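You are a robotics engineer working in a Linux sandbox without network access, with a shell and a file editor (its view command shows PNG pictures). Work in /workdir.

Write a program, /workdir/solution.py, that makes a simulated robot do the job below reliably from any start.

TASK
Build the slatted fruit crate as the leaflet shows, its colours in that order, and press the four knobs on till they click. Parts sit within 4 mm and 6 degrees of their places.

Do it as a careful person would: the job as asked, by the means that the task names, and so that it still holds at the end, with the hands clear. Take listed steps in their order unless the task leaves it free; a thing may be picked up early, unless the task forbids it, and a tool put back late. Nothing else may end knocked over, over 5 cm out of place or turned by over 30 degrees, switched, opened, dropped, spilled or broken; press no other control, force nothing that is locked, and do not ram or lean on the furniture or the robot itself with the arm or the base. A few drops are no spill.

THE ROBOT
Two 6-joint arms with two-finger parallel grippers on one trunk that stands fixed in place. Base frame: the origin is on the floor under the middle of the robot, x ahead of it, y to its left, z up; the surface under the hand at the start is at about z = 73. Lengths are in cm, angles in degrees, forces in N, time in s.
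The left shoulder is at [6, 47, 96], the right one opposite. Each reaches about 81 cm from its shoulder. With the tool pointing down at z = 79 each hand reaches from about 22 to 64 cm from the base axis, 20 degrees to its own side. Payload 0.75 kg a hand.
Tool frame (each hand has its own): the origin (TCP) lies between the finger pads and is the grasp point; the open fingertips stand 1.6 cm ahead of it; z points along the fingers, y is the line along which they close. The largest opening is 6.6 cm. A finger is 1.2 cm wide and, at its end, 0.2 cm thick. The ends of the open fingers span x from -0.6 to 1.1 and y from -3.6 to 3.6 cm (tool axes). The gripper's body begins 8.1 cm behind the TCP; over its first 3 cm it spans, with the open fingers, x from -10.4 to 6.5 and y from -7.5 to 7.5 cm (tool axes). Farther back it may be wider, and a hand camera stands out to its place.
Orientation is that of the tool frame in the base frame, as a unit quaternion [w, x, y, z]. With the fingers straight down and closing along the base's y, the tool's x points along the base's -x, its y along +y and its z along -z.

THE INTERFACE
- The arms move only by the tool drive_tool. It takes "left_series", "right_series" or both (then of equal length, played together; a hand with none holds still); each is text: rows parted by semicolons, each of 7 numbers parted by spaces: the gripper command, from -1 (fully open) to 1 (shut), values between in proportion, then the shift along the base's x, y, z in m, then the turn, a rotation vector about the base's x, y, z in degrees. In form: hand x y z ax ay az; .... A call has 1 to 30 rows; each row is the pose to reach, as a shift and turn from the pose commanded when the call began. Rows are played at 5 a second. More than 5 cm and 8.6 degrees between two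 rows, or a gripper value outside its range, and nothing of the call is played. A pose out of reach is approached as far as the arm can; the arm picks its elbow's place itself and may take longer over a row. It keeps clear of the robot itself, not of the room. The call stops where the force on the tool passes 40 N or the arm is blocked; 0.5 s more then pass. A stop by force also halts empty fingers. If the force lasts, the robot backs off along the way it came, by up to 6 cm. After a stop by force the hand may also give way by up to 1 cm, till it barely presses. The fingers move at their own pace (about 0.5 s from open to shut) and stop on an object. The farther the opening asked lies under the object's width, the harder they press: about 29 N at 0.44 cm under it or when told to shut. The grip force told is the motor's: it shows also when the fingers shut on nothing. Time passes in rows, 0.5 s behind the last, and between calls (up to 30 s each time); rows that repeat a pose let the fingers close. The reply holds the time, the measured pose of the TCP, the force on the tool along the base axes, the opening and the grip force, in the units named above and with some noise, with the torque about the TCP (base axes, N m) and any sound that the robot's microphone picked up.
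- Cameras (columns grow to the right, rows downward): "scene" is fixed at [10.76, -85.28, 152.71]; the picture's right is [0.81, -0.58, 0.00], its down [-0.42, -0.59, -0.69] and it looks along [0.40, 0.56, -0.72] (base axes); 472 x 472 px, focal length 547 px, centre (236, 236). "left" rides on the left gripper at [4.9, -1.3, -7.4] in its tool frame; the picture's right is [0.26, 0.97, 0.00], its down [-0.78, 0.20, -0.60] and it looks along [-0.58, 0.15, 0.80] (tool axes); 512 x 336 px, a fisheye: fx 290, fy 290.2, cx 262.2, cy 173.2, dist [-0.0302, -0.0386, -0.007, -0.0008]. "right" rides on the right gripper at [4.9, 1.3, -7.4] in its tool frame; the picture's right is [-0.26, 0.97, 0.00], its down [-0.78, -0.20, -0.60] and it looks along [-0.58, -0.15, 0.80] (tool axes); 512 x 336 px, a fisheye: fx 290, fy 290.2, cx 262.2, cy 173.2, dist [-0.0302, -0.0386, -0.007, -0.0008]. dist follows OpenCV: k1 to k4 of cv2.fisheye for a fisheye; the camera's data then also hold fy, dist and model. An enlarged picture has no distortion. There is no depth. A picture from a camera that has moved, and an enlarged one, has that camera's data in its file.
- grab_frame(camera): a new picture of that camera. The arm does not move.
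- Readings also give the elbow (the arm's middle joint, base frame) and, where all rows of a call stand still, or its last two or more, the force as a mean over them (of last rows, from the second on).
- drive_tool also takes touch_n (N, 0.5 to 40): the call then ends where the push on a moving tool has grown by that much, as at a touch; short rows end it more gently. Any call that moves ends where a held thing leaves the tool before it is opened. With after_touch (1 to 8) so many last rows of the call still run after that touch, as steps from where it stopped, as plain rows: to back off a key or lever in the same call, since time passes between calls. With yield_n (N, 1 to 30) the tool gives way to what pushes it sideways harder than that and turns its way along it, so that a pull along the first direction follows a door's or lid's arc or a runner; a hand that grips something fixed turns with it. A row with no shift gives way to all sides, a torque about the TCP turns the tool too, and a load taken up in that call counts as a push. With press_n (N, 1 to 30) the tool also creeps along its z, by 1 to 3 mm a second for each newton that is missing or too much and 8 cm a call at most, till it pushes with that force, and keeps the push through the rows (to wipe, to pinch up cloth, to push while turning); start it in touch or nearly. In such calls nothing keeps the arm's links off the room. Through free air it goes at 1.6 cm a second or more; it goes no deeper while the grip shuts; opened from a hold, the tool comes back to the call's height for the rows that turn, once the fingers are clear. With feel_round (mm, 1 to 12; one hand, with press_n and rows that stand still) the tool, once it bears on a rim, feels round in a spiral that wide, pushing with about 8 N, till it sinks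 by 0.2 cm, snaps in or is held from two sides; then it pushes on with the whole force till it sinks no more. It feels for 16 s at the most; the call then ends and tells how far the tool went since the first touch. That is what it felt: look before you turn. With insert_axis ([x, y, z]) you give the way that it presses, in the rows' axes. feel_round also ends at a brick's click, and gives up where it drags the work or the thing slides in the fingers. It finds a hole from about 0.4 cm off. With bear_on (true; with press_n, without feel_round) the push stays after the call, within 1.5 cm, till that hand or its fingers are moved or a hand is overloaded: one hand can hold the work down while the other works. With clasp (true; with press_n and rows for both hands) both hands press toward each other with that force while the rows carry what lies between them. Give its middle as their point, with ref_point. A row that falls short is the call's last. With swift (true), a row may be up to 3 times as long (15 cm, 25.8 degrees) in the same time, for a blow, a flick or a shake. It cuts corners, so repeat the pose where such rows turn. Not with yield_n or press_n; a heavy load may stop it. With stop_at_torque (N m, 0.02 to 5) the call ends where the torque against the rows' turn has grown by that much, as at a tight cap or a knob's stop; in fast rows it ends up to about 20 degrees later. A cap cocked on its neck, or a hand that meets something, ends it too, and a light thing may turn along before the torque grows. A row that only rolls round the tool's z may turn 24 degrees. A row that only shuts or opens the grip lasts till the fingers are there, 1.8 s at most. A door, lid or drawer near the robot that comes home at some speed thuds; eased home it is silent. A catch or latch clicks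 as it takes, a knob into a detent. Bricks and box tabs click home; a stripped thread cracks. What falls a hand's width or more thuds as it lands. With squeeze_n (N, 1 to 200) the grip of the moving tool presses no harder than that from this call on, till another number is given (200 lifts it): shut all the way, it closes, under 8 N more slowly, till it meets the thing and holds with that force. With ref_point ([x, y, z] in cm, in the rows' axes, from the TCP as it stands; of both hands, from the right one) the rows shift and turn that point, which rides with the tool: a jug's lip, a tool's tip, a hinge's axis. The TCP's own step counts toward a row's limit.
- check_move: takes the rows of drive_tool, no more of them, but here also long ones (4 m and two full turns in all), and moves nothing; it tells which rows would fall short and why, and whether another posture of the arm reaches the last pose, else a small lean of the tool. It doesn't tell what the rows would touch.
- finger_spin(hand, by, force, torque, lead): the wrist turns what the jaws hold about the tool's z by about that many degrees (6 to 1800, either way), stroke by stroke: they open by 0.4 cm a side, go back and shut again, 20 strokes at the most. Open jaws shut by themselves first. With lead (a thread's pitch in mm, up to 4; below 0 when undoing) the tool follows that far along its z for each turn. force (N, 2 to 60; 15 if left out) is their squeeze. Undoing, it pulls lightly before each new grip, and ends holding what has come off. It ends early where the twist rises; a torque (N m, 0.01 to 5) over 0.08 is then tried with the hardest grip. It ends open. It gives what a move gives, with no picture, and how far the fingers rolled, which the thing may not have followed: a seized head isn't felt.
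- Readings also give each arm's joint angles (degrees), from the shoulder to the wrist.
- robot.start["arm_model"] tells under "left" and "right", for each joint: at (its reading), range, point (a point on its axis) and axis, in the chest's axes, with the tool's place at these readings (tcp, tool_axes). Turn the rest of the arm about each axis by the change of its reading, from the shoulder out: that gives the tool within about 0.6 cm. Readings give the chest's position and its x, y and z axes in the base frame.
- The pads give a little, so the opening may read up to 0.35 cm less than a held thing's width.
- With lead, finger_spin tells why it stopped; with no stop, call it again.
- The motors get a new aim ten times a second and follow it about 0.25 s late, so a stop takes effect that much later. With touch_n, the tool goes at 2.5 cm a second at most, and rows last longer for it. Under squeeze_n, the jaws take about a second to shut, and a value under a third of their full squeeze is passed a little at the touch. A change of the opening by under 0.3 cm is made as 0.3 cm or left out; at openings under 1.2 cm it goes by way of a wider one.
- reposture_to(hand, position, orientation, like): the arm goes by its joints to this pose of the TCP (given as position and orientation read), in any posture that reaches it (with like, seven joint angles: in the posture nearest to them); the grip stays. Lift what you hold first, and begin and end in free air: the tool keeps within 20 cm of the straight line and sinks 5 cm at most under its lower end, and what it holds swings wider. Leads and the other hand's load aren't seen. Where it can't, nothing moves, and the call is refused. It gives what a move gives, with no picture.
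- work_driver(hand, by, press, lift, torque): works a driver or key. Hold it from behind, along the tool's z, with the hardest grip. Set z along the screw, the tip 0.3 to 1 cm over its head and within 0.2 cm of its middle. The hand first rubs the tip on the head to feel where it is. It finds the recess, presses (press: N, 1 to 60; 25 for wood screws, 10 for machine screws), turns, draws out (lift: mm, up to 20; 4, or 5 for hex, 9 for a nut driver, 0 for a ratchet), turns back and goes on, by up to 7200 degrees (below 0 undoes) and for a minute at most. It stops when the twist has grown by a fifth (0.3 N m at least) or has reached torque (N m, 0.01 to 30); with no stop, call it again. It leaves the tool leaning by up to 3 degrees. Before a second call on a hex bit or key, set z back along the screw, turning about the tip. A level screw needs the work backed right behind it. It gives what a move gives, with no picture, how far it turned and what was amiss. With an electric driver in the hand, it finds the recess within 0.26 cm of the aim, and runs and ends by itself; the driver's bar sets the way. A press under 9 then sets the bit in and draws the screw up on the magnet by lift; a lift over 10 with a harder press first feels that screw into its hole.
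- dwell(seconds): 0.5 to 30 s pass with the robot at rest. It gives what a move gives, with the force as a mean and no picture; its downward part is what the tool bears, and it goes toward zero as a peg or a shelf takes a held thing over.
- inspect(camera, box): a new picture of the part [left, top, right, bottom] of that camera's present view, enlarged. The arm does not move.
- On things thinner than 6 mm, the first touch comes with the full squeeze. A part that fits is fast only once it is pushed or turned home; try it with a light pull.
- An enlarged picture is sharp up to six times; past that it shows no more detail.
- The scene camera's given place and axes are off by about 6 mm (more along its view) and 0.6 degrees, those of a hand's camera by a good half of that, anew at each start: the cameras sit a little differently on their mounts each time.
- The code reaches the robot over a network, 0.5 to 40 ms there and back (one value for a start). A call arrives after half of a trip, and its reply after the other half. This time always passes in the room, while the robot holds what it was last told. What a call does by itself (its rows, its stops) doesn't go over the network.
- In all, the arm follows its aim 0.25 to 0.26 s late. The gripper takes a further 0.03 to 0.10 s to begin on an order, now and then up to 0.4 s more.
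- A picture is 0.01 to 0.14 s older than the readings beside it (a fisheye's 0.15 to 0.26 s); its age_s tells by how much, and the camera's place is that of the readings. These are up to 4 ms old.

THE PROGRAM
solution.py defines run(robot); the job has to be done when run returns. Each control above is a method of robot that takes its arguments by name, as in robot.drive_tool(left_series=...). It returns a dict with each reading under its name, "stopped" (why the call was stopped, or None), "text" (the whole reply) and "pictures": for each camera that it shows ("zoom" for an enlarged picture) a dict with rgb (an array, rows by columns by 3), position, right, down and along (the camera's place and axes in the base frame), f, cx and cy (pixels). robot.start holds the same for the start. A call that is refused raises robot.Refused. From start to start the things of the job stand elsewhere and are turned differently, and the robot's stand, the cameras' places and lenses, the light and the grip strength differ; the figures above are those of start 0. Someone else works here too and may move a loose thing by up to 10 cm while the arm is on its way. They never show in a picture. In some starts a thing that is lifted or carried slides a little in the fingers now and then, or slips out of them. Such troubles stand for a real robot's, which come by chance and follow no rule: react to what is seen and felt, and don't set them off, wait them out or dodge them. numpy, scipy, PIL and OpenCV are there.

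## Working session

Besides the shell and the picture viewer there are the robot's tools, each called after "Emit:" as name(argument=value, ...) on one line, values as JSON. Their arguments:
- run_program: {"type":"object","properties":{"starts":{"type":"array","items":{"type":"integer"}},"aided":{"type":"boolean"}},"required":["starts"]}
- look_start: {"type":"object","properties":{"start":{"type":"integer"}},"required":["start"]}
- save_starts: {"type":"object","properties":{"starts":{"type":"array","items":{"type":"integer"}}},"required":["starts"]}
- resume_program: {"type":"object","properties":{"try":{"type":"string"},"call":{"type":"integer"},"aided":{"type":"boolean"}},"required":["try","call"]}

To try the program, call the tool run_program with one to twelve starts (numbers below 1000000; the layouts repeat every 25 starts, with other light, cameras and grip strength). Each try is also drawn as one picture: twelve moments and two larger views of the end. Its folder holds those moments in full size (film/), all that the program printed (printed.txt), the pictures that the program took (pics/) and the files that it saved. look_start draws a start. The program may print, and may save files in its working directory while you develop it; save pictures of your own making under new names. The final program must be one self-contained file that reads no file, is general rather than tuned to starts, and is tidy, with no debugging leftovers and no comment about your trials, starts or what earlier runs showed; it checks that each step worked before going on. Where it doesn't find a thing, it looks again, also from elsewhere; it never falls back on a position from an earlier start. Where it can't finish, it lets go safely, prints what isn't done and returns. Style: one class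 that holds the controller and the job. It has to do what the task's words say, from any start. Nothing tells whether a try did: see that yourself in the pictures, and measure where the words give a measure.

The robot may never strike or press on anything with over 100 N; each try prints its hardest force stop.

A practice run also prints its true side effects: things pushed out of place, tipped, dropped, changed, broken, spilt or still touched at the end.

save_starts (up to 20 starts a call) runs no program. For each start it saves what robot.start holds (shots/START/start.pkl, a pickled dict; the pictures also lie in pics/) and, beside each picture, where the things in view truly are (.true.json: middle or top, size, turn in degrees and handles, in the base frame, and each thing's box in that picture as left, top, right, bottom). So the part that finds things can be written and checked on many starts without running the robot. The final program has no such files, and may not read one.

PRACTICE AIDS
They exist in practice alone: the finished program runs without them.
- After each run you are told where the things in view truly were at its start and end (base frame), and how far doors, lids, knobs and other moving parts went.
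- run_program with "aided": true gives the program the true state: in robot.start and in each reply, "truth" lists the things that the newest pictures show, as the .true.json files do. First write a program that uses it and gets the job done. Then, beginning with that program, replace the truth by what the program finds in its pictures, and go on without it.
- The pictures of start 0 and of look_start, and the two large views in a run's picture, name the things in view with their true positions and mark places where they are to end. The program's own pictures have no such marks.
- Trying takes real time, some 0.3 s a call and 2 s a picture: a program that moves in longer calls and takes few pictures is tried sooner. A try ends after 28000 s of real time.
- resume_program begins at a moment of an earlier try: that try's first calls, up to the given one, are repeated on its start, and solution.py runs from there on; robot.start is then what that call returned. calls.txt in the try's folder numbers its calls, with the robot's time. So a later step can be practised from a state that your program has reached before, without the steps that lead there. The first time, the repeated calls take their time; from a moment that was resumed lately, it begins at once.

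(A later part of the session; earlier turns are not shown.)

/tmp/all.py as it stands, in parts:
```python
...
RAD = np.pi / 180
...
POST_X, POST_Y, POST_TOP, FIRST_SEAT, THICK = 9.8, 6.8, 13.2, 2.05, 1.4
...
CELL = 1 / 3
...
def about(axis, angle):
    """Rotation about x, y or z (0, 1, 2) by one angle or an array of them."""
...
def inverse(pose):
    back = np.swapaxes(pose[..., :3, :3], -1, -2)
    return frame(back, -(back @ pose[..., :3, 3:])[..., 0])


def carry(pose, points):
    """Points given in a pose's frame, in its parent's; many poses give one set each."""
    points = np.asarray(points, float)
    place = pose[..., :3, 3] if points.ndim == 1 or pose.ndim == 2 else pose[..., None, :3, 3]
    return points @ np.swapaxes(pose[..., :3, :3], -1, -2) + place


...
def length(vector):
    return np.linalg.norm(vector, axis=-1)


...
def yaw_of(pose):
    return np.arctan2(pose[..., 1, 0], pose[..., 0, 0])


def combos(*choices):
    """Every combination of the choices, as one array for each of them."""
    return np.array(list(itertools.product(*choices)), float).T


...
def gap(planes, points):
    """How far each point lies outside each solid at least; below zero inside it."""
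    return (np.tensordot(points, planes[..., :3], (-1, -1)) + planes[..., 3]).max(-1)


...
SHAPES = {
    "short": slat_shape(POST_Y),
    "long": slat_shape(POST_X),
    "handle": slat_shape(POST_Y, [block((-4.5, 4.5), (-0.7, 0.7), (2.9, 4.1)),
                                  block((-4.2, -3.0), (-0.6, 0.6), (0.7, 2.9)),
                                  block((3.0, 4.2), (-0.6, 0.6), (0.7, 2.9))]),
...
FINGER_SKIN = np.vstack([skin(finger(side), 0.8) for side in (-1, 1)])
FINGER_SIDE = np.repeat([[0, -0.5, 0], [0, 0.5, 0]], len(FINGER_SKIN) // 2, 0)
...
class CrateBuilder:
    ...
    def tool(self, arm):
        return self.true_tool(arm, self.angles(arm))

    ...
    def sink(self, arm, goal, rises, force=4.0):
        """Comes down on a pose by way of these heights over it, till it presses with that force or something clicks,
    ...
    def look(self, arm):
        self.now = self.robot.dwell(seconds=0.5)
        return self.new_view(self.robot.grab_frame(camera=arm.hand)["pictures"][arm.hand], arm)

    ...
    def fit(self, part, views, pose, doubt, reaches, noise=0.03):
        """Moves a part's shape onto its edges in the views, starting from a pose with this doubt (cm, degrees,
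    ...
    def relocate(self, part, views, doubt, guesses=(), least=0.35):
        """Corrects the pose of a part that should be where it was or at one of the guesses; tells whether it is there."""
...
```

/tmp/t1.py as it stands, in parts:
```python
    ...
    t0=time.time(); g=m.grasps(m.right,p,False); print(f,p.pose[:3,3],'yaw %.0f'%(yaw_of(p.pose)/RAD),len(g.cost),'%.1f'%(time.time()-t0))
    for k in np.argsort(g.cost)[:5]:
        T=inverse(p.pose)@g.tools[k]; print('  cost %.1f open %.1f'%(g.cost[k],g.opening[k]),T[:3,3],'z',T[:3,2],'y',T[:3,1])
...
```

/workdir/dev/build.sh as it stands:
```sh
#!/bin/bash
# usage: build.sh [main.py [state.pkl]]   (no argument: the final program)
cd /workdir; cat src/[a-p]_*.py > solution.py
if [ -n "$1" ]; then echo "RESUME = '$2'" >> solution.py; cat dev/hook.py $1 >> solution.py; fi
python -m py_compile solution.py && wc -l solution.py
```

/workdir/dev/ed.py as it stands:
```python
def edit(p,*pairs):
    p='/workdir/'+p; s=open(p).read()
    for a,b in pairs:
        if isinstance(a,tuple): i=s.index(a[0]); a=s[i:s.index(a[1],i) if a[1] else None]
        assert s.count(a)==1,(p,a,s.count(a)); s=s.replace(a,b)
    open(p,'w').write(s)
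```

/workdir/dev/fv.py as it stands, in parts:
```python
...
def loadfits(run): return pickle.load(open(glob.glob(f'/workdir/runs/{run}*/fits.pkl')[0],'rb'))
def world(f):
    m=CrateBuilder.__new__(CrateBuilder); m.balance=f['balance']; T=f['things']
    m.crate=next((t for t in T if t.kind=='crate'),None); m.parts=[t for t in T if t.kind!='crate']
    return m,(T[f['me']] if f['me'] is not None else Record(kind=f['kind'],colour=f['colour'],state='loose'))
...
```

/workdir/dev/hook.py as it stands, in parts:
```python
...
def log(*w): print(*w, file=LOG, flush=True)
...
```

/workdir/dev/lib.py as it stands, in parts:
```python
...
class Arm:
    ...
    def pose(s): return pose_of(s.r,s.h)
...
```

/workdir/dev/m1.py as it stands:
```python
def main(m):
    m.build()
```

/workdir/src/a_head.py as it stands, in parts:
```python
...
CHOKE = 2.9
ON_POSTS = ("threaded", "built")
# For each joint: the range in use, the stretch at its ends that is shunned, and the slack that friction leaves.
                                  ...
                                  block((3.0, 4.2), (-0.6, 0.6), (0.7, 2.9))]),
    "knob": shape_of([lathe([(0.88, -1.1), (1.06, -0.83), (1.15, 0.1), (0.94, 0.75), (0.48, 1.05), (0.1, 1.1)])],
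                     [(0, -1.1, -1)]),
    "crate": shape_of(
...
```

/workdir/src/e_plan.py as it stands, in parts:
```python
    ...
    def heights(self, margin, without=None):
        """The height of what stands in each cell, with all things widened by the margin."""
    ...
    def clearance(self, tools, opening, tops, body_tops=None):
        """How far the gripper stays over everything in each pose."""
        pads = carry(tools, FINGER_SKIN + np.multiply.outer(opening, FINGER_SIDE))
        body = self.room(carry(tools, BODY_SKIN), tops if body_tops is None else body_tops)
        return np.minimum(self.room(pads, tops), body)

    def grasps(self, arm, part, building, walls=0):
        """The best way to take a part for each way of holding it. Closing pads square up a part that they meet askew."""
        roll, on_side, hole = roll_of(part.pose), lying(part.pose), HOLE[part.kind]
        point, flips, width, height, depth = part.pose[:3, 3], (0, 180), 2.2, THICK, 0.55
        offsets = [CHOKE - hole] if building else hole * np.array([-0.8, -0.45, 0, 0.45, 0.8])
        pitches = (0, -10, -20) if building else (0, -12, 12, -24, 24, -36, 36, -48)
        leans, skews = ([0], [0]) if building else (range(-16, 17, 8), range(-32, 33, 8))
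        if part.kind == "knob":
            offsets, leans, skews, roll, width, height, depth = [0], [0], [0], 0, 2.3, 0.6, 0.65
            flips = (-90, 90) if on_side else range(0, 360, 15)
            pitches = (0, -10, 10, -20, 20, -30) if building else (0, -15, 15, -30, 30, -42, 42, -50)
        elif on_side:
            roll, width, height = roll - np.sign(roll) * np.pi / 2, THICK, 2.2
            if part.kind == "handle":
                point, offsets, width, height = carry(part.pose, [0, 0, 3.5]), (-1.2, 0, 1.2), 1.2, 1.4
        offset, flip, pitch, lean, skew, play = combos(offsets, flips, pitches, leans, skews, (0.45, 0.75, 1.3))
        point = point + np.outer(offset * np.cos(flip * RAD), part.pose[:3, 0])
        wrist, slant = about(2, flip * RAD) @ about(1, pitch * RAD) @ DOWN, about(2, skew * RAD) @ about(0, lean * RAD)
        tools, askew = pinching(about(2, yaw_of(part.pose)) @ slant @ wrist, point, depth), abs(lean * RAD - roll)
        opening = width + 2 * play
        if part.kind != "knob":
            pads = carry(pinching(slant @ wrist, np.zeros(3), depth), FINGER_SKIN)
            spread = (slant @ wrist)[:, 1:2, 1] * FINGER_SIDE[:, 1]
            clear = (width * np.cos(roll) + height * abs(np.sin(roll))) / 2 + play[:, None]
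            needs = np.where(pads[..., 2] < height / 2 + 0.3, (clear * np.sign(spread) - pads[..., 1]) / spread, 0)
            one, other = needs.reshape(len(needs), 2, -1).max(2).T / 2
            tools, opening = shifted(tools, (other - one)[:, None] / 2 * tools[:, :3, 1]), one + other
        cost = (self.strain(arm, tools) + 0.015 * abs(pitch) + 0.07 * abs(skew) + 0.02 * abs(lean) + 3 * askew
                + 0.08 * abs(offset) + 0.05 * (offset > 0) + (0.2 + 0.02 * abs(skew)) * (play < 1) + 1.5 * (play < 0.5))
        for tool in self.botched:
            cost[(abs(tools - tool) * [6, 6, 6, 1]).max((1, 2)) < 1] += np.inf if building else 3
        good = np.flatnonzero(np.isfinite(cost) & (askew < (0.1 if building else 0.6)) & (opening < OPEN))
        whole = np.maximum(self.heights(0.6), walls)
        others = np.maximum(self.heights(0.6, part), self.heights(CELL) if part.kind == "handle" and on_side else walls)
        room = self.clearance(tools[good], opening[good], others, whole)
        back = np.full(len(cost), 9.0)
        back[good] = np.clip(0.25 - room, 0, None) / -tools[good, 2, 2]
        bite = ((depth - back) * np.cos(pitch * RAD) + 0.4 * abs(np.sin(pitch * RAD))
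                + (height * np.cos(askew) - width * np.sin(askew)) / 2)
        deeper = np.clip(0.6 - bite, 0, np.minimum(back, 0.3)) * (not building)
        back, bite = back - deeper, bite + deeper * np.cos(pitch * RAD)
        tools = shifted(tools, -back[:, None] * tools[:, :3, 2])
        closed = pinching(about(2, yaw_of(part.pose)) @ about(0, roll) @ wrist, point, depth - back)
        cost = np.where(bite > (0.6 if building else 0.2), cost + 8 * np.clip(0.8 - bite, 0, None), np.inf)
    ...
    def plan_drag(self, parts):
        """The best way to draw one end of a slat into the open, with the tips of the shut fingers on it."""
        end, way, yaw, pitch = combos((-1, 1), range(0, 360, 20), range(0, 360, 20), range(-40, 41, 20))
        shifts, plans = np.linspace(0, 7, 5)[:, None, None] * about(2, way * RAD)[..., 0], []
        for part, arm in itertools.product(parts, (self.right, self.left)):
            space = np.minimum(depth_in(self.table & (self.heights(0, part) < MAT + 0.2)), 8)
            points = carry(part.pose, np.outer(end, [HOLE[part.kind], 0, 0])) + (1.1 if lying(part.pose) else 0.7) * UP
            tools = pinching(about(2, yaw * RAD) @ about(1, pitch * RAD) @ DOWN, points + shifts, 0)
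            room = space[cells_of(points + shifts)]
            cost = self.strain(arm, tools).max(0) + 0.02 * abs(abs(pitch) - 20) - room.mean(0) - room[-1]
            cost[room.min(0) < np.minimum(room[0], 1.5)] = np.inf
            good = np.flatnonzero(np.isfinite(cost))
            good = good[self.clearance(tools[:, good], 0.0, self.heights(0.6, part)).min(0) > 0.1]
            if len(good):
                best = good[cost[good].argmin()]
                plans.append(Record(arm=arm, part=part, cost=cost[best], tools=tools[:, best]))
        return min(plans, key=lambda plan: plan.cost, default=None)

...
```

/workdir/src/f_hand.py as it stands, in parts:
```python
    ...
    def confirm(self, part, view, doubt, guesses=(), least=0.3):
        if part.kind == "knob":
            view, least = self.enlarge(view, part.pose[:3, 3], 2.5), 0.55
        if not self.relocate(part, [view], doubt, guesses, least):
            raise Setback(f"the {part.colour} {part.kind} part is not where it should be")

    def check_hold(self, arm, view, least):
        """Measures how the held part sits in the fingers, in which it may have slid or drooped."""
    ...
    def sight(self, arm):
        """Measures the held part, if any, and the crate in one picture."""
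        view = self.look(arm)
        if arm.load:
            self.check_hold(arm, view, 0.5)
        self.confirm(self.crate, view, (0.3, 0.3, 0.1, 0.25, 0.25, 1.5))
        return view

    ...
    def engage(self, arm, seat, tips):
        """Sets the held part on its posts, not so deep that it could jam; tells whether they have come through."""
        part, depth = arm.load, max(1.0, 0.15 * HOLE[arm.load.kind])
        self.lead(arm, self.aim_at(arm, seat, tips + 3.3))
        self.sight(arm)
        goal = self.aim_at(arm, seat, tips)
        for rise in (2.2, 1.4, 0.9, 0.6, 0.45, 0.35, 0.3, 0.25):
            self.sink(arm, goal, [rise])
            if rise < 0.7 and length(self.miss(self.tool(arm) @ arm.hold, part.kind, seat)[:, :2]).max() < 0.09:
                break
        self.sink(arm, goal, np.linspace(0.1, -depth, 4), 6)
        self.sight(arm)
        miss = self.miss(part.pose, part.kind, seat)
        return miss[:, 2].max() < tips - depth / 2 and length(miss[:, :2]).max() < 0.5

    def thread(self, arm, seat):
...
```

```bash
cd /workdir; grep -n "gap(" src/*.py; cat > /tmp/e3.py <<'EOF'
exec(open('/workdir/dev/ed.py').read())
edit('src/e_plan.py',
 ('''                point, offsets, width, height = carry(part.pose, [0, 0, 3.5]), (-1.2, 0, 1.2), 1.2, 1.4
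''','''                offsets, width, height = (-6.2, -1.2, 0, 1.2, 6.2), 1.3, 1.4
'''),
 ('''        point, flips, width, height, depth = part.pose[:3, 3], (0, 180), 2.2, THICK, 0.55
''','''        flips, width, height, depth = (0, 180), 2.2, THICK, 0.55
'''),
 ('''        offset, flip, pitch, lean, skew, play = combos(offsets, flips, pitches, leans, skews, (0.45, 0.75, 1.3))
        point = point + np.outer(offset * np.cos(flip * RAD), part.pose[:3, 0])
''','''        offset, flip, pitch, lean, skew, play = combos(offsets, flips, pitches, leans, skews, (0.45, 0.75, 1.3))
        by_bar = (part.kind == "handle") & on_side & (abs(offset) < 3)
        point = carry(part.pose, np.c_[offset * np.cos(flip * RAD), 0 * offset, 3.5 * by_bar])
'''),
 ('''        whole = np.maximum(self.heights(0.6), walls)
        others = np.maximum(self.heights(0.6, part), self.heights(CELL) if part.kind == "handle" and on_side else walls)
        room = self.clearance(tools[good], opening[good], others, whole)
''','''        if part.kind == "handle" and on_side:
            ends = (FINGER_SKIN + np.multiply.outer(opening[good], FINGER_SIDE))[:, FINGER_SKIN[:, 2] > -1]
            spare = gap(SHAPES["handle"].planes, carry(inverse(part.pose) @ tools[good], ends)).min((1, 2))
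            cost[good] += 8 * np.clip(0.55 - spare, 0, None)
            good = good[spare > 0.25]
        tops = np.maximum([self.heights(0.6, part), self.heights(0.6)], walls)
        room = self.clearance(tools[good], opening[good], *tops)
'''),
 ('''            cost[room.min(0) < np.minimum(room[0], 1.5)] = np.inf
''','''            cost += 0.3 * np.clip(length(points + shifts[-1] - arm.shoulder) - 55, 0, None)
            cost[room.min(0) < np.minimum(room[0], 1.5)] = np.inf
'''))
EOF
python /tmp/e3.py;  OMP_NUM_THREADS=1 timeout 300 python /tmp/t1.py 2>&1 | head -26
```

```text
src/a_head.py:154:def gap(planes, points):
015_start11/state985.pkl [ 68.59 -53.98  74.04] yaw 58 20 0.2
  cost 1.9 open 4.3 [-6.87  1.08 -0.29] z [ 0.21 -0.94  0.26] y [-0.    0.27  0.96]
  cost 2.0 open 4.3 [-6.05  1.25 -0.33] z [ 0.21 -0.94  0.26] y [ 0.   -0.27 -0.96]
  cost 2.0 open 4.3 [-6.36  1.34 -0.37] z [ 0.41 -0.88  0.25] y [ 0.   -0.27 -0.96]
  cost 2.1 open 4.4 [-7.14  1.02 -0.27] z [ 0.41 -0.88  0.25] y [-0.    0.27  0.96]
  cost 2.3 open 4.3 [-6.7   1.35 -0.38] z [ 0.59 -0.78  0.22] y [ 0.   -0.27 -0.96]
  plan 16.4 [ 44.5  -45.5   75.14] roll 98 [-0.24  0.06 -0.97] 0.4
015_start11/state1415.pkl [ 66.47 -53.41  74.19] yaw 50 34 0.1
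  cost 1.1 open 4.1 [-6.01  1.11 -0.14] z [ 0.21 -0.97  0.12] y [ 0.   -0.12 -0.99]
  cost 1.1 open 4.1 [-6.83  0.93 -0.11] z [ 0.21 -0.97  0.12] y [-0.    0.12  0.99]
  cost 1.2 open 4.1 [-6.25  1.12 -0.14] z [ 0.41 -0.91  0.11] y [ 0.   -0.12 -0.99]
  cost 1.3 open 4.1 [-7.01  0.78 -0.1 ] z [ 0.41 -0.91  0.11] y [-0.    0.12  0.99]
  cost 1.4 open 4.1 [-6.48  1.09 -0.13] z [ 0.59 -0.8   0.1 ] y [ 0.   -0.12 -0.99]
  plan 5.4 [ 43.   -45.5   74.93] roll 20 [ 0.5   0.8  -0.33] 0.6
015_start11/state1524.pkl [ 60.25 -69.71  74.19] yaw 106 45 0.2
  cost 0.8 open 4.3 [ 6.02  1.17 -0.01] z [-0.21 -0.98 -0.  ] y [ 0. -0.  1.]
  cost 0.9 open 4.3 [ 6.84  1.01 -0.01] z [-0.21 -0.98 -0.  ] y [-0.  0. -1.]
  cost 0.9 open 4.1 [ 5.78  1.04 -0.14] z [ 0.   -0.99  0.14] y [-0.    0.14  0.99]
  cost 1.0 open 4.1 [ 6.62  1.04 -0.14] z [ 0.   -0.99  0.14] y [-0.   -0.14 -0.99]
  cost 1.0 open 4.3 [ 6.3   1.27 -0.  ] z [-0.41 -0.91 -0.  ] y [ 0. -0.  1.]
  plan 2.1 [ 43.   -45.5   74.93] roll 20 [-0.32  0.89 -0.31] 0.6
015_start11/state1853.pkl [ 38.03 -37.69  75.05] yaw 21 21 0.3
  cost 1.7 open 4.3 [-5.78 -1.03 -0.22] z [0.   0.97 0.23] y [-0.   -0.23  0.97]
  cost 2.2 open 4.3 [-6.62 -1.05  0.02] z [ 0.    1.   -0.04] y [-0.   -0.04 -1.  ]
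  cost 2.7 open 3.5 [-5.52 -1.14 -0.42] z [-0.21  0.91  0.36] y [-0.   -0.37  0.93]
  cost 2.9 open 3.5 [-6.34 -1.3  -0.48] z [-0.21  0.91  0.36] y [ 0.    0.37 -0.93]
```

```bash
cd /workdir; sed -i 's/for k in np.argsort(g.cost)\[:5\]:/for k in [k for k in np.argsort(g.cost) if abs(inverse(g.holds[k])[0,3])<4][:5]:/' /tmp/t1.py; OMP_NUM_THREADS=1 timeout 300 python /tmp/t1.py 2>&1 | head -22
```

```text
015_start11/state985.pkl [ 68.59 -53.98  74.04] yaw 58 20 0.2
  plan 16.4 [ 44.5  -45.5   75.14] roll 98 [-0.24  0.06 -0.97] 0.4
015_start11/state1415.pkl [ 66.47 -53.41  74.19] yaw 50 34 0.2
  cost 5.1 open 3.0 [-0.83  1.29  3.4 ] z [ 0.74 -0.65  0.18] y [ 0.14 -0.12 -0.98]
  cost 5.3 open 2.9 [-1.18  0.88  3.35] z [ 0.58 -0.79  0.18] y [-0.14  0.12  0.98]
  cost 5.4 open 2.8 [-0.48  1.36  3.34] z [ 0.58 -0.79  0.18] y [ 0.14 -0.12 -0.98]
  cost 5.7 open 2.9 [0.02 0.88 3.35] z [ 0.58 -0.79  0.18] y [-0.14  0.12  0.98]
  cost 5.8 open 2.8 [0.71 1.36 3.34] z [ 0.58 -0.79  0.18] y [ 0.14 -0.12 -0.98]
  plan 5.4 [ 43.   -45.5   74.93] roll 20 [ 0.5   0.8  -0.33] 0.5
015_start11/state1524.pkl [ 60.25 -69.71  74.19] yaw 106 45 0.2
  cost 2.9 open 3.0 [1.21 0.95 3.37] z [-0.59 -0.8   0.11] y [-0.   -0.14 -0.99]
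  cost 3.0 open 3.0 [0.51 1.41 3.3 ] z [-0.59 -0.8   0.11] y [-0.    0.14  0.99]
  cost 3.1 open 3.0 [0.87 1.34 3.31] z [-0.74 -0.66  0.09] y [-0.    0.14  0.99]
  cost 3.1 open 3.0 [0.01 0.94 3.37] z [-0.59 -0.8   0.11] y [-0.   -0.14 -0.99]
  cost 3.1 open 3.0 [0.94 1.08 3.35] z [-0.41 -0.91  0.13] y [-0.   -0.14 -0.99]
  plan 2.1 [ 43.   -45.5   74.93] roll 20 [-0.32  0.89 -0.31] 0.6
015_start11/state1853.pkl [ 38.03 -37.69  75.05] yaw 21 21 0.2
  plan 15.8 [ 43.   -41.    75.06] roll -95 [ 0.03 -0.09 -1.  ] 0.7
015_start1/state213.pkl [('short', np.float64(3.8), True), ('short', np.float64(9.4), np.False_), ('short', np.float64(4.9), False), ('short', np.float64(9.9), np.False_), ('long', np.float64(7.6), False), ('long', np.float64(8.5), False), ('long', np.float64(4.1), False), ('long', np.float64(7.7), False)] 2.0
015_start1/state292.pkl [('short', np.float64(3.7), True), ('short', np.float64(9.3), np.False_), ('long', np.float64(7.7), False), ('long', np.float64(8.5), False), ('long', np.float64(4.3), False), ('long', np.float64(7.7), False)] 1.6
015_start1/state697.pkl [('short', np.float64(2.8), True), ('long', np.float64(8.6), False)] 0.7
right -13.255505180358886 [[ 44.36 -33.84  76.79]
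```

```bash
cd /workdir; dev/build.sh dev/m1.py; cat dev/fv.py; grep -n -B12 -A3 "SETBACK" runs/015_start0/log.txt | grep -v "lead z" | cut -c1-170 | head -50; OMP_NUM_THREADS=1 timeout 100 python dev/fv.py 015_start0 30 52
```

```text
1643 solution.py
# fv.py run fit[:view] ... : overlays of logged fits (green model outline, red found edges); r = refit with the present code
exec(open('/workdir/dev/off.py').read())
def loadfits(run): return pickle.load(open(glob.glob(f'/workdir/runs/{run}*/fits.pkl')[0],'rb'))
def world(f):
    m=CrateBuilder.__new__(CrateBuilder); m.balance=f['balance']; T=f['things']
    m.crate=next((t for t in T if t.kind=='crate'),None); m.parts=[t for t in T if t.kind!='crate']
    return m,(T[f['me']] if f['me'] is not None else Record(kind=f['kind'],colour=f['colour'],state='loose'))
def overlay(m,p,pose,v,z):
    im=cv2.resize(v.rgb,None,fx=z,fy=z,interpolation=cv2.INTER_CUBIC); P=lambda a: np.int32((pixels(v,a)+.5)*z-.5)
    mem=[(p,np.eye(4))]+[(o,o.seat) for o in m.parts if p is m.crate and o.state=='built']
    for o,seat in mem:
        e=m.edge_shifts(o,pose@seat,v,0.2,m.solids(o,pose[:3,3]),.03)
        if e is None: continue
        for a,b,s,ol in zip(P(e.place),P(e.place+e.across*e.shift[:,None]),e.strength,e.outline):
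            cv2.circle(im,tuple(a),2,(0,255,0) if ol else (0,255,255),1)
            if s>.3: cv2.circle(im,tuple(b),1,(255,0,0),-1)
    return im
if __name__=='__main__':
    ims=[]; F=None
    for a in sys.argv[1:]:
        if '_' in a: F=loadfits(a); continue
        i,_,k=a.rstrip('r').partition(':'); f=F[int(i)]; m,p=world(f); pose=f['out'][0]
        for v in f['views']:
            if v.arm: v.masks=np.array([planes_of(finger(side,v.opening,.8)) for side in (-1,1)])@inverse(v.tool)
        if a.endswith('r'): r=m.fit(p,f['views'],f['pose'],f["doubt"],f["reaches"]); pose=r[0]; print(a,r[1:],step_of(inverse(f['pose'])@pose)/[1,1,1,RAD,RAD,RAD])
        v=f['views'][int(k or 0)]; im=overlay(m,p,pose,v,1.5 if v.dist is not None else 504/v.rgb.shape[0]); cv2.putText(im,a,(5,20),0,.7,(255,255,0),2)
        ims.append(np.pad(im,((0,504-im.shape[0]),(0,768-im.shape[1]),(0,0))))
    ims+=[0*ims[0]]*(len(ims)%2)
    cv2.imwrite('/tmp/m.png',np.vstack([np.hstack(ims[i:i+2]) for i in range(0,len(ims),2)])[...,::-1])
211-   sink -> 0.43
212-   miss [-0.02  0.11 11.58 -0.03  0.05 11.57]
214-   sink -> 0.35
215-   miss [-0.   -0.09 11.5  -0.   -0.07 11.49]
220-   sink -> -1.04
221-   fit#29 short held q 0.92 n 63 d [ 0.    0.1  -0.01 -0.02 -0.02  0.18]
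222-   fit#30 crate loose q 0.27 n 166 d [-0.01 -0.14  0.06  0.03  0.05 -0.1 ]
223:[271] SETBACK the wood crate part is not where it should be confirm<sight<engage<thread<complete<work<build<main<run<<module><_run
224-[271 t302] recover
225-   grip 0 2.08 29.1
--
345-   sink -> 0.62
346-   miss [-0.05  0.06 11.78 -0.05  0.11 11.75]
348-   sink -> 0.47
349-   miss [-0.07 -0.02 11.62 -0.07  0.03 11.61]
354-   sink -> -1.06
355-   fit#51 short held q 0.93 n 66 d [-0.01  0.1   0.03  0.14  0.07  0.06]
356-   fit#52 crate loose q 0.20 n 162 d [ 0.02 -0.19  0.06  0.05  0.03  0.02]
357:[415] SETBACK the wood crate part is not where it should be confirm<sight<engage<thread<complete<work<build<main<run<<module><_run
358-[415 t472] recover
359-   grip 0 2.08 28.8
```

View /tmp/m.png

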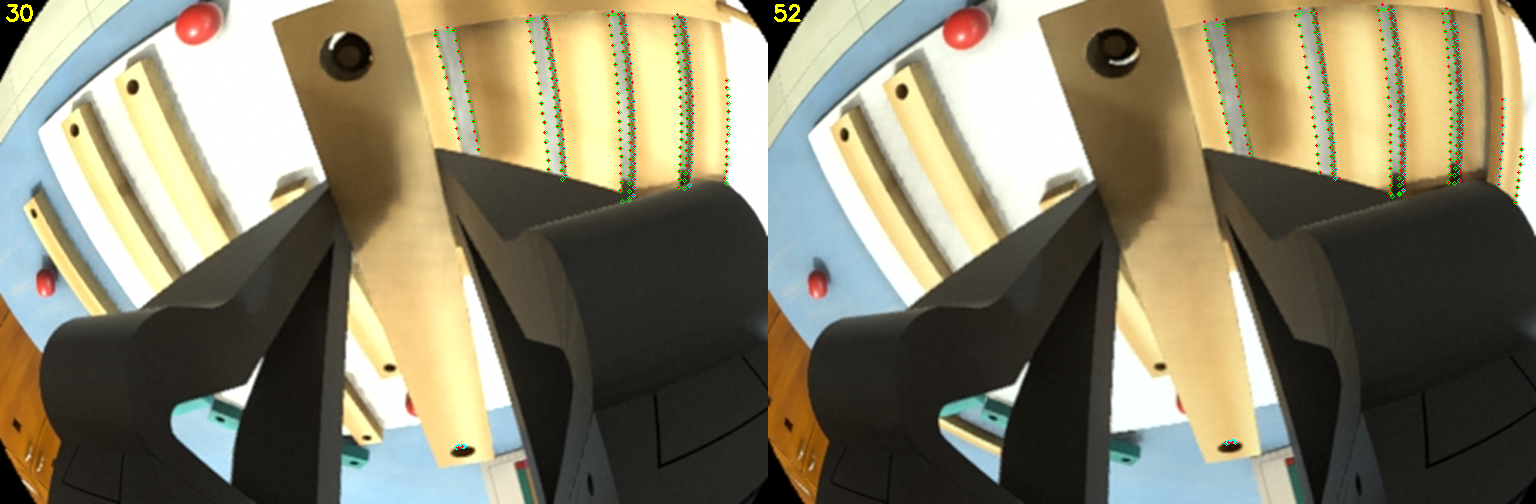

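```bash
cd /workdir; awk '/fit#245 /{f=1} f' runs/015_start10/log.txt | cut -c1-150 | head -90; OMP_NUM_THREADS=1 timeout 100 python dev/fv.py 015_start10 246 247 248 249
```

```text
   fit#245 knob held q 0.77 n 22 d [-0.14  0.14 -0.07 -0.01  0.   -0.  ]
[1058 t1046] thread [-9.8 -6.8 13.2]
     lead z 94.40 err [0.7  0.45 1.12] [-0.73  4.75 -0.57] F [8.5 2.9 3.5]
     lead z 92.70 err [ 0.07 -0.2   0.45] [-0.14 -0.06  0.25] F [13.7  5.3 -1. ]
   fit#246 knob held q 0.82 n 26 d [-0.09  0.16  0.05 -0.02  0.   -0.  ]
   fit#247 crate loose q 0.78 n 435 d [ 0.03  0.09 -0.01  0.07 -0.32  0.1 ]
     lead z 91.48 err [-0.06 -0.05  0.52] [ 0.29 -0.82 -0.12] F [2.2 0.6 4.4]
   sink -> 2.72
     lead z 90.68 err [-0.06  0.12 -0.16] [0.1  0.28 0.2 ] F [-1.  -0.9  1.7]
   sink -> 1.24
     lead z 90.18 err [ 0.02 -0.09  0.03] [-0.15  0.31 -0.09] F [2.5 0.9 4.4]
   sink -> 0.93
     lead z 89.88 err [0.08 0.03 0.01] [ 0.05 -0.18  0.06] F [2.8 0.8 3.8]
   sink -> 0.61
   miss [0.08 0.03 1.71 0.08 0.03 1.71]
     lead z 89.38 err [0.03 0.01 0.1 ] [ 0.08 -0.06  0.2 ] F [2.5 0.1 8. ]
     lead z 89.18 err [0.04 0.01 0.28] [-0.08 -0.16 -0.25] F [ 6.7  2.3 14.2]
   sink -> 0.18
   fit#248 knob held q 0.81 n 26 d [-0.04  0.17 -0.   -0.01  0.   -0.  ]
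   fit#249 crate loose q 0.71 n 436 d [-0.1   0.01  0.02  0.1   0.04  0.13]
   miss [-0.07  0.21  1.28 -0.07  0.21  1.28]
   engaged False
     lead z 93.81 err [-0.02 -0.11 -0.68] [-0.49  1.38 -0.16] F [-1.1 -0.3 -6.7]
     lead z 92.61 err [0.2  0.15 0.29] [ 0.27 -0.45  0.1 ] F [14.6  6.3 -0.1]
   fit#250 knob held q 0.74 n 26 d [-0.05  0.18  0.01  0.   -0.   -0.  ]
   fit#251 crate loose q 0.78 n 464 d [ 0.13  0.01 -0.04  0.05 -0.22 -0.17]
     lead z 91.41 err [ 0.02 -0.05  0.39] [ 0.58 -0.78  0.  ] F [2.3 1.3 5.2]
   sink -> 2.59
     lead z 90.61 err [-0.06 -0.13 -0.06] [-0.45  0.16  0.04] F [ 0.5 -0.5  4.6]
   sink -> 1.34
     lead z 90.11 err [-0.06  0.1   0.01] [ 0.23  0.09 -0.09] F [2.6 0.1 4. ]
   sink -> 0.91
     lead z 89.81 err [-0.01  0.02  0.07] [-0.1   0.02  0.18] F [0.8 1.1 4.2]
   sink -> 0.67
   miss [-0.01  0.02  1.77 -0.01  0.02  1.77]
     lead z 89.31 err [-0.02 -0.04  0.14] [ 0.12 -0.11  0.1 ] F [3.4 1.6 9.4]
     lead z 89.16 err [-0.02 -0.04  0.3 ] [ 0.21 -0.12 -0.14] F [-0.4 -0.5 12.9]
   sink -> 0.24
   fit#252 knob held q 0.85 n 26 d [-0.05  0.17  0.   -0.01  0.   -0.  ]
   fit#253 crate loose q 0.68 n 457 d [-0.18 -0.03  0.06 -0.03  0.05  0.21]
   miss [-0.12  0.22  1.29 -0.12  0.22  1.29]
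   engaged False
     lead z 93.79 err [-0.17 -0.14 -0.59] [-0.69  1.   -0.28] F [-1.1 -0.1 -6.2]
     lead z 92.59 err [0.15 0.12 0.22] [ 0.46 -0.5   0.27] F [13.3  5.2 -1. ]
   fit#254 knob held q 0.83 n 26 d [-0.05  0.18  0.   -0.01  0.   -0.  ]
   fit#255 crate loose q 0.79 n 451 d [ 0.2   0.02 -0.06  0.04 -0.1  -0.19]
     lead z 91.40 err [-0.01 -0.06  0.48] [ 0.24 -0.42  0.11] F [2.5 0.3 4.2]
   sink -> 2.68
     lead z 90.60 err [ 0.02  0.01 -0.07] [ 0.04 -0.15 -0.24] F [3.  0.2 4.5]
   sink -> 1.33
     lead z 90.10 err [-0.07  0.03 -0.04] [-0.25  0.23 -0.07] F [ 1.6 -0.1  4.5]
   sink -> 0.86
     lead z 89.80 err [ 0.1   0.01 -0.01] [-0.04 -0.01 -0.06] F [2.2 1.1 3.5]
   sink -> 0.59
   miss [0.1  0.01 1.69 0.1  0.01 1.69]
     lead z 89.65 err [ 0.03 -0.    0.02] [-0.03 -0.01  0.06] F [ 9.7  4.3 -0.8]
   sink -> 0.47
   miss [ 0.03 -0.    1.57  0.03 -0.    1.57]
     lead z 89.30 err [ 0.03 -0.01  0.16] [ 0.29 -0.27  0.06] F [ 8.3  2.4 11.2]
     lead z 89.16 err [ 0.01 -0.    0.29] [ 0.05 -0.25 -0.15] F [-1.3 -2.2 13. ]
   sink -> 0.25
   fit#256 knob held q 0.85 n 26 d [-0.05  0.16  0.01 -0.01  0.   -0.  ]
   fit#257 crate loose q 0.68 n 450 d [-0.18  0.    0.06  0.02 -0.01  0.09]
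   miss [-0.1   0.28  1.32 -0.1   0.28  1.32]
   engaged False
     lead z 93.75 err [-0.05 -0.23 -0.6 ] [-0.79  0.94  0.05] F [-0.8  0.5 -6.4]
[1105] SETBACK the red knob part does not go onto the posts thread<complete<work<build<main<run<<module><_run_code<_run_module_as_
[1105 t1085] recover
   grip 0 2.14 33.0
     lead z 97.24 err [ 0.11  0.02 -0.22] [-0.    0.2  -0.03] F [-0.5  0.7 -5.9]
[1107 t1086] put [ 61.61 -26.5   76.51] [ 0.17  0.06 -0.98]
     lead z 80.01 err [-0.54 -0.2  -0.11] [-2.5   3.04  0.4 ] F [-17.8  -6.    1.6]
     lead z 78.31 err [ 0.09  0.07 -0.12] [ 0.04 -0.09 -0.31] F [17.4  6.6 -2.7]
     lead z 77.41 err [-0.05  0.02  0.28] [ 0.04 -0.3   0.2 ] F [-0.7  0.2  3.6]
     lead z 76.91 err [-0.11  0.01 -0.08] [ 0.04  0.04 -0.1 ] F [-7.7 -2.1  3.1]
     lead z 76.61 err [-0.07  0.   -0.1 ] [ 0.04  0.06 -0.1 ] F [-18.3  -6.    3.1]
   sink -> -0.00
   grip 3.5 3.54 0.0
   grip 3.6 3.54 0.0
     lead z 81.48 err [ 0.01 -0.07 -0.79] [-0.07  1.14  0.14] F [-2.9 -1.  -5.3]
     lead z 108.00 err [1.05 0.38 2.24] [ 0.58 -2.6  -0.45] F [6.7 3.1 5.4]
     lead z 102.00 err [ 0.22  0.16 -0.46] [ 1.29  0.81 -0.58] F [-7.1 11.8 -3.1]
     lead z 98.00 err [ 0.12 -0.15  0.42] [-0.82  2.13  0.51] F [ 8.3 -4.5  3.7]
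     lead z 98.00 err [-0.07  0.25 -0.86] [ 1.35  1.98 -0.29] F [-14.   19.6  -5.9]
     lead z 93.00 err [ 0.07 -0.23  0.49] [-0.22  1.95 -0.08] F [ 9.  -9.2 -0.1]
     lead z 94.00 err [-0.26  0.05 -0.06] [ 2.35  0.99 -0.41] F [-12.5   6.8  -2.7]
     lead z 108.00 err [ 0.43 -0.3   0.65] [-0.05  2.18  0.08] F [ 9.1 -3.2  5.4]
     lead z 102.00 err [-0.16 -0.14 -0.67] [-0.98  0.42  0.4 ] F [ -6.8 -10.3  -4.3]
     lead z 99.00 err [-0.08 -0.24 -0.28] [ 0.11  0.94 -0.02] F [-10.7  -9.7  -3.6]
     lead z 97.00 err [0.05 0.28 0.  ] [-1.57  3.19 -0.52] F [-14.4  -9.7  -4. ]
```

View /tmp/m.png

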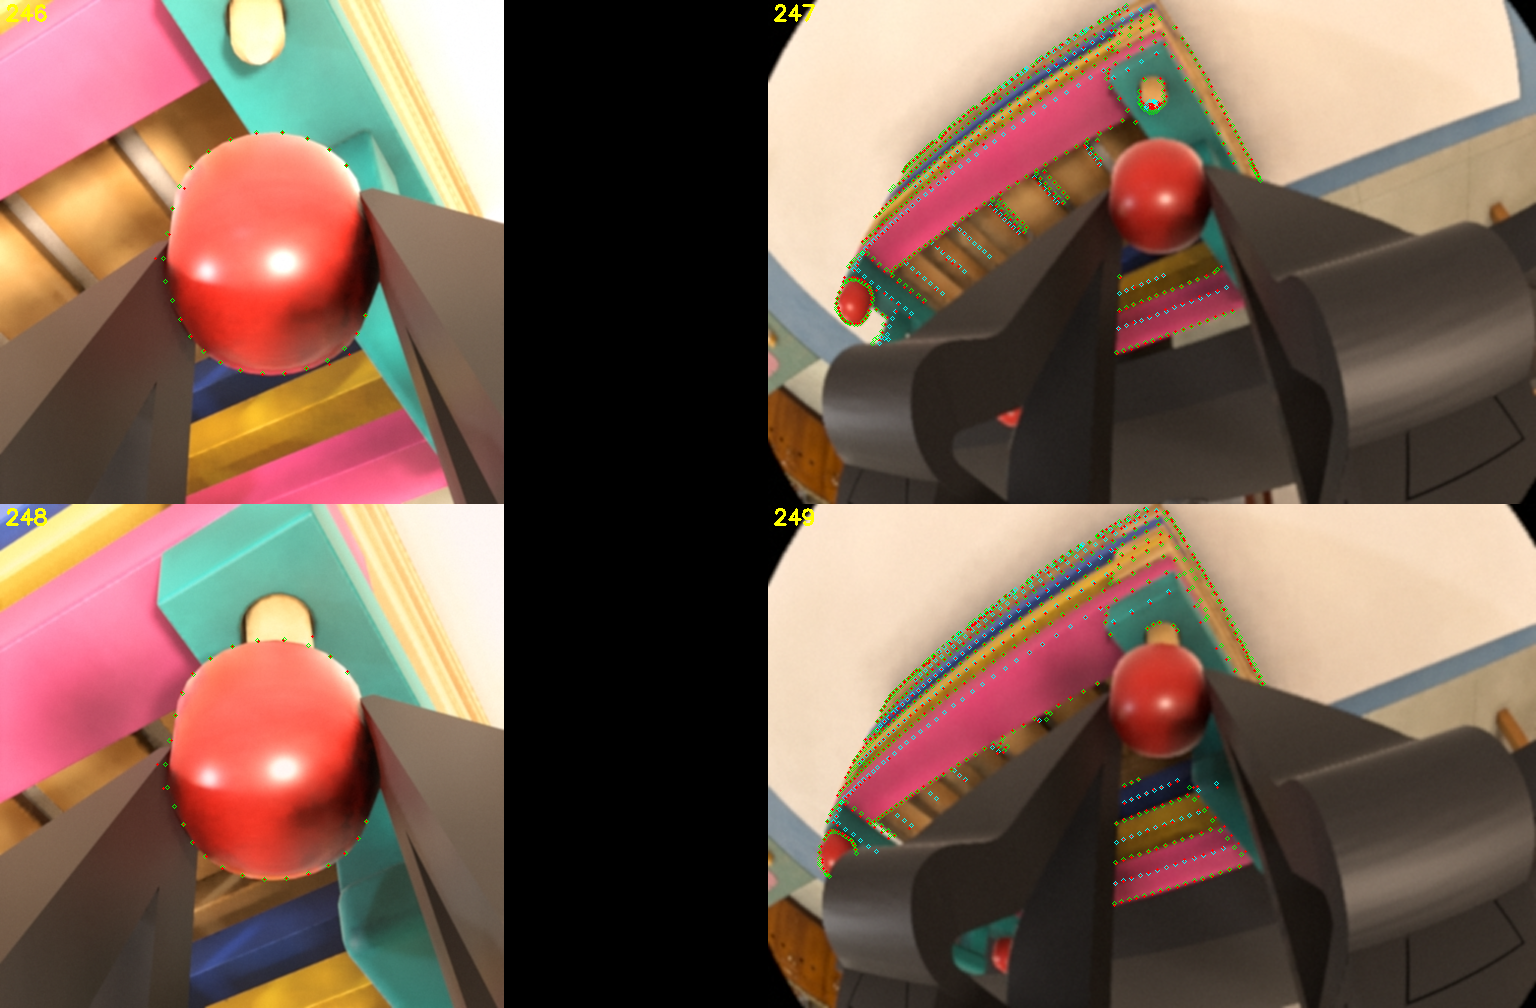

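```bash
cd /workdir; cat > dev/eng.py <<'EOF'
# miss after each engage, in the tool's level axes
exec(open('/workdir/dev/fv.py').read().split("if __name__")[0])
import re
rows=[]
for run in sys.argv[1:]:
    L=open(f'/workdir/runs/{run}/log.txt').read().split('\n'); F=loadfits(run)
    for i,l in enumerate(L):
        if 'engaged' in l:
            miss=np.array(L[i-1].split('[')[1].split(']')[0].split(),float).reshape(2,3)
            j=max(k for k in range(i) if ' held q' in L[k]); n=int(re.search(r'#(\d+)',L[j]).group(1)); f=F[n]; v=f['views'][0]
            a=about(2,yaw_of(v.tool)); h=inverse(v.tool)@f['out'][0]
            s=max(k for k in range(i) if 'sink ->' in L[k])
            rows.append((run,f['kind'],'True' in l,miss.mean(0)@a,h[:3,3],v.tool[:3,2]@a,float(L[s].split('->')[1]),n))
for r in rows:
    if r[1]=='knob' or not r[2]: print(r[0],r[1],r[2],'miss',r[3],'hold',r[4],'z',r[5],'sink',r[6],'#',r[7])
for k in ('short','long','handle','knob'):
    M=np.array([r[3] for r in rows if r[1]==k and r[2]]); print(k,len(M),sum(r[1]==k and not r[2] for r in rows),M.mean(0),M.std(0))
EOF
OMP_NUM_THREADS=1 timeout 500 python dev/eng.py $(cd runs; ls -d 014_* 015_*) 2>&1 | cut -c1-150 | head -80
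```

```text
014_start2 long False miss [0.06 0.24 6.84] hold [-6.31 -0.03  1.58] z [-0.05  0.   -1.  ] sink -0.22 # 87
014_start2 long False miss [-0.    0.01  3.75] hold [-6.39 -0.07  1.44] z [-0.03 -0.01 -1.  ] sink -0.19 # 147
014_start2 handle False miss [-0.52  0.14  1.41] hold [-4.22 -0.05  1.54] z [ 0.01 -0.   -1.  ] sink -1.0 # 190
014_start2 knob True miss [ 0.16 -0.06  0.21] hold [0.51 0.12 0.83] z [ 0. -0. -1.] sink -0.87 # 213
014_start2 knob True miss [ 0.13 -0.05  0.35] hold [0.3  0.09 0.69] z [-0.   -0.01 -1.  ] sink -0.75 # 223
014_start2 knob True miss [ 0.19 -0.11  0.29] hold [0.42 0.11 0.76] z [-0.  0. -1.] sink -0.79 # 233
014_start2 knob True miss [0.18 0.01 0.29] hold [0.48 0.08 1.  ] z [-0. -0. -1.] sink -0.87 # 241
014_start3 knob True miss [0.11 0.03 0.31] hold [0.63 0.03 0.78] z [-0.03 -0.   -1.  ] sink -0.86 # 309
014_start3 knob True miss [ 0.19 -0.14  0.46] hold [0.59 0.06 0.83] z [ 0.  0. -1.] sink -0.78 # 317
014_start3 knob True miss [ 0.08 -0.01  0.22] hold [0.45 0.02 0.74] z [-0.03 -0.02 -1.  ] sink -0.96 # 327
014_start3 knob True miss [-0.03 -0.    0.21] hold [0.74 0.02 0.69] z [ 0.34 -0.   -0.94] sink -0.91 # 337
014_start8 knob True miss [0.05 0.09 0.4 ] hold [0.56 0.08 0.79] z [-0.01  0.   -1.  ] sink -0.7 # 209
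014_start8 knob True miss [ 0.17 -0.14  0.22] hold [0.56 0.1  0.89] z [-0.17 -0.01 -0.99] sink -0.84 # 219
014_start8 knob False miss [-0.43 -0.1   1.12] hold [0.63 0.08 0.67] z [-0.35 -0.   -0.94] sink 0.1 # 229
014_start8 knob True miss [-0.   -0.06  0.51] hold [0.61 0.09 0.66] z [-0.34  0.   -0.94] sink -0.62 # 233
014_start8 knob True miss [ 0.01 -0.02  0.38] hold [0.59 0.07 0.76] z [ 0.37 -0.01 -0.93] sink -0.67 # 246
014_start9 knob True miss [ 0.12 -0.01  0.38] hold [0.62 0.07 0.78] z [-0.  0. -1.] sink -0.82 # 336
014_start9 knob True miss [ 0.18 -0.07  0.38] hold [0.93 0.08 0.59] z [-0.01 -0.01 -1.  ] sink -0.83 # 346
014_start9 knob True miss [0.07 0.09 0.34] hold [0.63 0.06 0.65] z [ 0.01 -0.01 -1.  ] sink -0.77 # 356
014_start9 knob True miss [ 0.2  -0.08  0.41] hold [0.29 0.08 0.83] z [ 0.17  0.01 -0.99] sink -0.79 # 366
015_start0 knob True miss [0.06 0.05 0.5 ] hold [0.47 0.14 0.79] z [ 0. -0. -1.] sink -0.52 # 182
015_start0 knob True miss [0.07 0.01 0.33] hold [0.54 0.16 0.76] z [-0.  0. -1.] sink -0.82 # 192
015_start0 knob True miss [-0.05 -0.02  0.26] hold [0.47 0.13 0.89] z [ 0.34 -0.   -0.94] sink -0.87 # 202
015_start0 knob True miss [0.07 0.06 0.37] hold [0.59 0.16 0.88] z [ 0.01 -0.   -1.  ] sink -0.82 # 218
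015_start10 knob False miss [-0.06 -0.11  1.05] hold [0.74 0.2  0.77] z [ 0.   -0.01 -1.  ] sink 0.13 # 214
015_start10 knob True miss [ 0.1  -0.07  0.36] hold [0.74 0.19 0.77] z [-0.   -0.01 -1.  ] sink -0.79 # 218
015_start10 knob True miss [ 0.13 -0.06  0.43] hold [0.53 0.18 0.78] z [-0. -0. -1.] sink -0.79 # 228
015_start10 knob True miss [ 0.11 -0.02  0.42] hold [0.48 0.19 0.67] z [-0.  0. -1.] sink -0.72 # 238
015_start10 knob False miss [-0.11  0.19  1.28] hold [0.57 0.18 0.97] z [-0.17 -0.01 -0.99] sink 0.18 # 248
015_start10 knob False miss [-0.16  0.19  1.29] hold [0.57 0.18 0.96] z [-0.17 -0.   -0.98] sink 0.24 # 252
015_start10 knob False miss [-0.16  0.25  1.32] hold [0.58 0.17 0.95] z [-0.17 -0.   -0.98] sink 0.25 # 256
015_start10 knob True miss [ 0.18 -0.05  0.34] hold [0.66 0.19 0.86] z [-0.18 -0.   -0.98] sink -0.82 # 262
015_start11 long False miss [-0.06  0.37  9.59] hold [-6.22  0.19  3.04] z [-0.27 -0.01 -0.96] sink -0.19 # 43
015_start11 long False miss [-0.03  0.03  6.47] hold [-6.21  0.11  2.16] z [-0.16 -0.   -0.99] sink -0.47 # 109
015_start4 knob True miss [ 0.13 -0.08  0.38] hold [0.58 0.06 0.85] z [-0.01  0.   -1.  ] sink -0.76 # 299
015_start4 knob True miss [ 0.15 -0.02  0.52] hold [0.48 0.07 0.84] z [-0.    0.01 -1.  ] sink -0.63 # 309
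015_start4 knob True miss [0.13 0.05 0.51] hold [0.67 0.07 0.74] z [ 0.01 -0.   -1.  ] sink -0.73 # 319
015_start4 knob True miss [ 0.12 -0.12  0.26] hold [0.55 0.07 0.94] z [ 0.01 -0.   -1.  ] sink -0.86 # 329
015_start5 long False miss [-0.02 -0.13  8.88] hold [-6.48  0.06  1.66] z [-0.16 -0.   -0.99] sink -1.38 # 102
015_start5 knob True miss [ 0.05 -0.05  0.43] hold [0.22 0.08 0.85] z [-0.  0. -1.] sink -0.73 # 304
015_start5 knob True miss [ 0.16 -0.07  0.38] hold [0.58 0.08 0.87] z [ 0.01 -0.01 -1.  ] sink -0.78 # 314
015_start5 knob True miss [ 0.15 -0.04  0.46] hold [0.62 0.08 0.82] z [-0.01  0.   -1.  ] sink -0.74 # 327
015_start5 knob True miss [0.1  0.05 0.24] hold [0.75 0.09 0.69] z [-0.01 -0.05 -1.  ] sink -0.93 # 340
015_start6 knob True miss [0.15 0.02 0.38] hold [0.57 0.03 0.74] z [-0.    0.01 -1.  ] sink -0.77 # 261
015_start6 knob True miss [ 0.11 -0.04  0.39] hold [0.41 0.03 0.97] z [ 0. -0. -1.] sink -0.74 # 271
015_start6 knob True miss [ 0.21 -0.15  0.34] hold [0.38 0.02 0.88] z [-0.34  0.01 -0.94] sink -0.75 # 281
015_start6 knob True miss [ 0.17 -0.07  0.42] hold [0.36 0.02 0.66] z [-0.01 -0.01 -1.  ] sink -0.71 # 324
015_start7 long False miss [0.05 0.17 6.71] hold [-6.32  0.13  2.34] z [-0.16 -0.01 -0.99] sink -0.11 # 79
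015_start7 knob True miss [0.14 0.04 0.35] hold [0.46 0.18 0.59] z [ 0.    0.01 -1.  ] sink -0.86 # 159
015_start7 knob True miss [ 0.09 -0.02  0.29] hold [0.45 0.17 1.04] z [ 0.    0.01 -1.  ] sink -0.82 # 169
015_start7 knob True miss [ 0.15 -0.07  0.4 ] hold [0.12 0.19 1.03] z [-0.  0. -1.] sink -0.8 # 179
015_start7 knob True miss [0.06 0.05 0.32] hold [0.42 0.18 0.82] z [ 0.17  0.   -0.98] sink -0.7 # 189
short 69 0 [ 0.01 -0.01  7.3 ] [0.06 0.05 2.28]
long 72 6 [-0.04  0.02  5.52] [0.07 0.05 2.29]
handle 21 1 [-0.02  0.04  1.66] [0.04 0.06 0.13]
knob 40 5 [ 0.11 -0.03  0.36] [0.06 0.06 0.08]
```

```bash
cd /workdir; cat > /tmp/e4.py <<'EOF'
exec(open('/workdir/dev/ed.py').read())
edit('src/a_head.py',
 ('[(0.88, -1.1), (1.06, -0.83), (1.15, 0.1), (0.94, 0.75), (0.48, 1.05), (0.1, 1.1)]','[(0.9, -1.12), (1.09, -0.85), (1.18, 0.1), (0.96, 0.77), (0.49, 1.08), (0.1, 1.12)]'),
 ('[(0, -1.1, -1)]','[(0, -1.12, -1)]'))
edit('src/f_hand.py',
 ('''        self.sink(arm, goal, np.linspace(0.1, -depth, 4), 6)
        self.sight(arm)
''','''        self.sink(arm, goal, np.linspace(0.1, -depth, 4), 6)
        view = self.look(arm)
        self.check_hold(arm, view, 0.5)
        self.relocate(self.crate, [view], CRATE_DOUBT)
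'''),
 ('self.confirm(self.crate, view, (0.3, 0.3, 0.1, 0.25, 0.25, 1.5))','self.confirm(self.crate, view, CRATE_DOUBT)'))
edit('src/a_head.py',('ON_POSTS = (','CRATE_DOUBT = (0.3, 0.3, 0.1, 0.25, 0.25, 1.5)\nON_POSTS = ('))
EOF
python /tmp/e4.py; cat > /tmp/t2.py <<'EOF'
exec(open('/workdir/dev/fv.py').read().split("if __name__")[0])
D=[];Q=[]
for run in sys.argv[1:]:
    for f in loadfits(run):
        if f['kind']=='knob' and f['me'] is not None and f['things'][f['me']].state=='held' and f['out'][1]>.55:
            m,p=world(f); v=f['views'][0]; r=m.fit(p,f['views'],f['pose'],f["doubt"],f["reaches"])
            D.append((r[0]-f['out'][0])[:3,3]@about(2,yaw_of(v.tool))); Q.append((f['out'][1],r[1]))
print(len(D),np.mean(D,0),np.std(D,0),np.mean(Q,0),np.min(Q,0))
EOF
OMP_NUM_THREADS=1 timeout 500 python /tmp/t2.py $(cd runs; ls -d 014_* 015_*)
```

```text
175 [-0.1   0.03 -0.19] [0.05 0.01 0.05] [0.85 0.84] [0.6 0.6]
```

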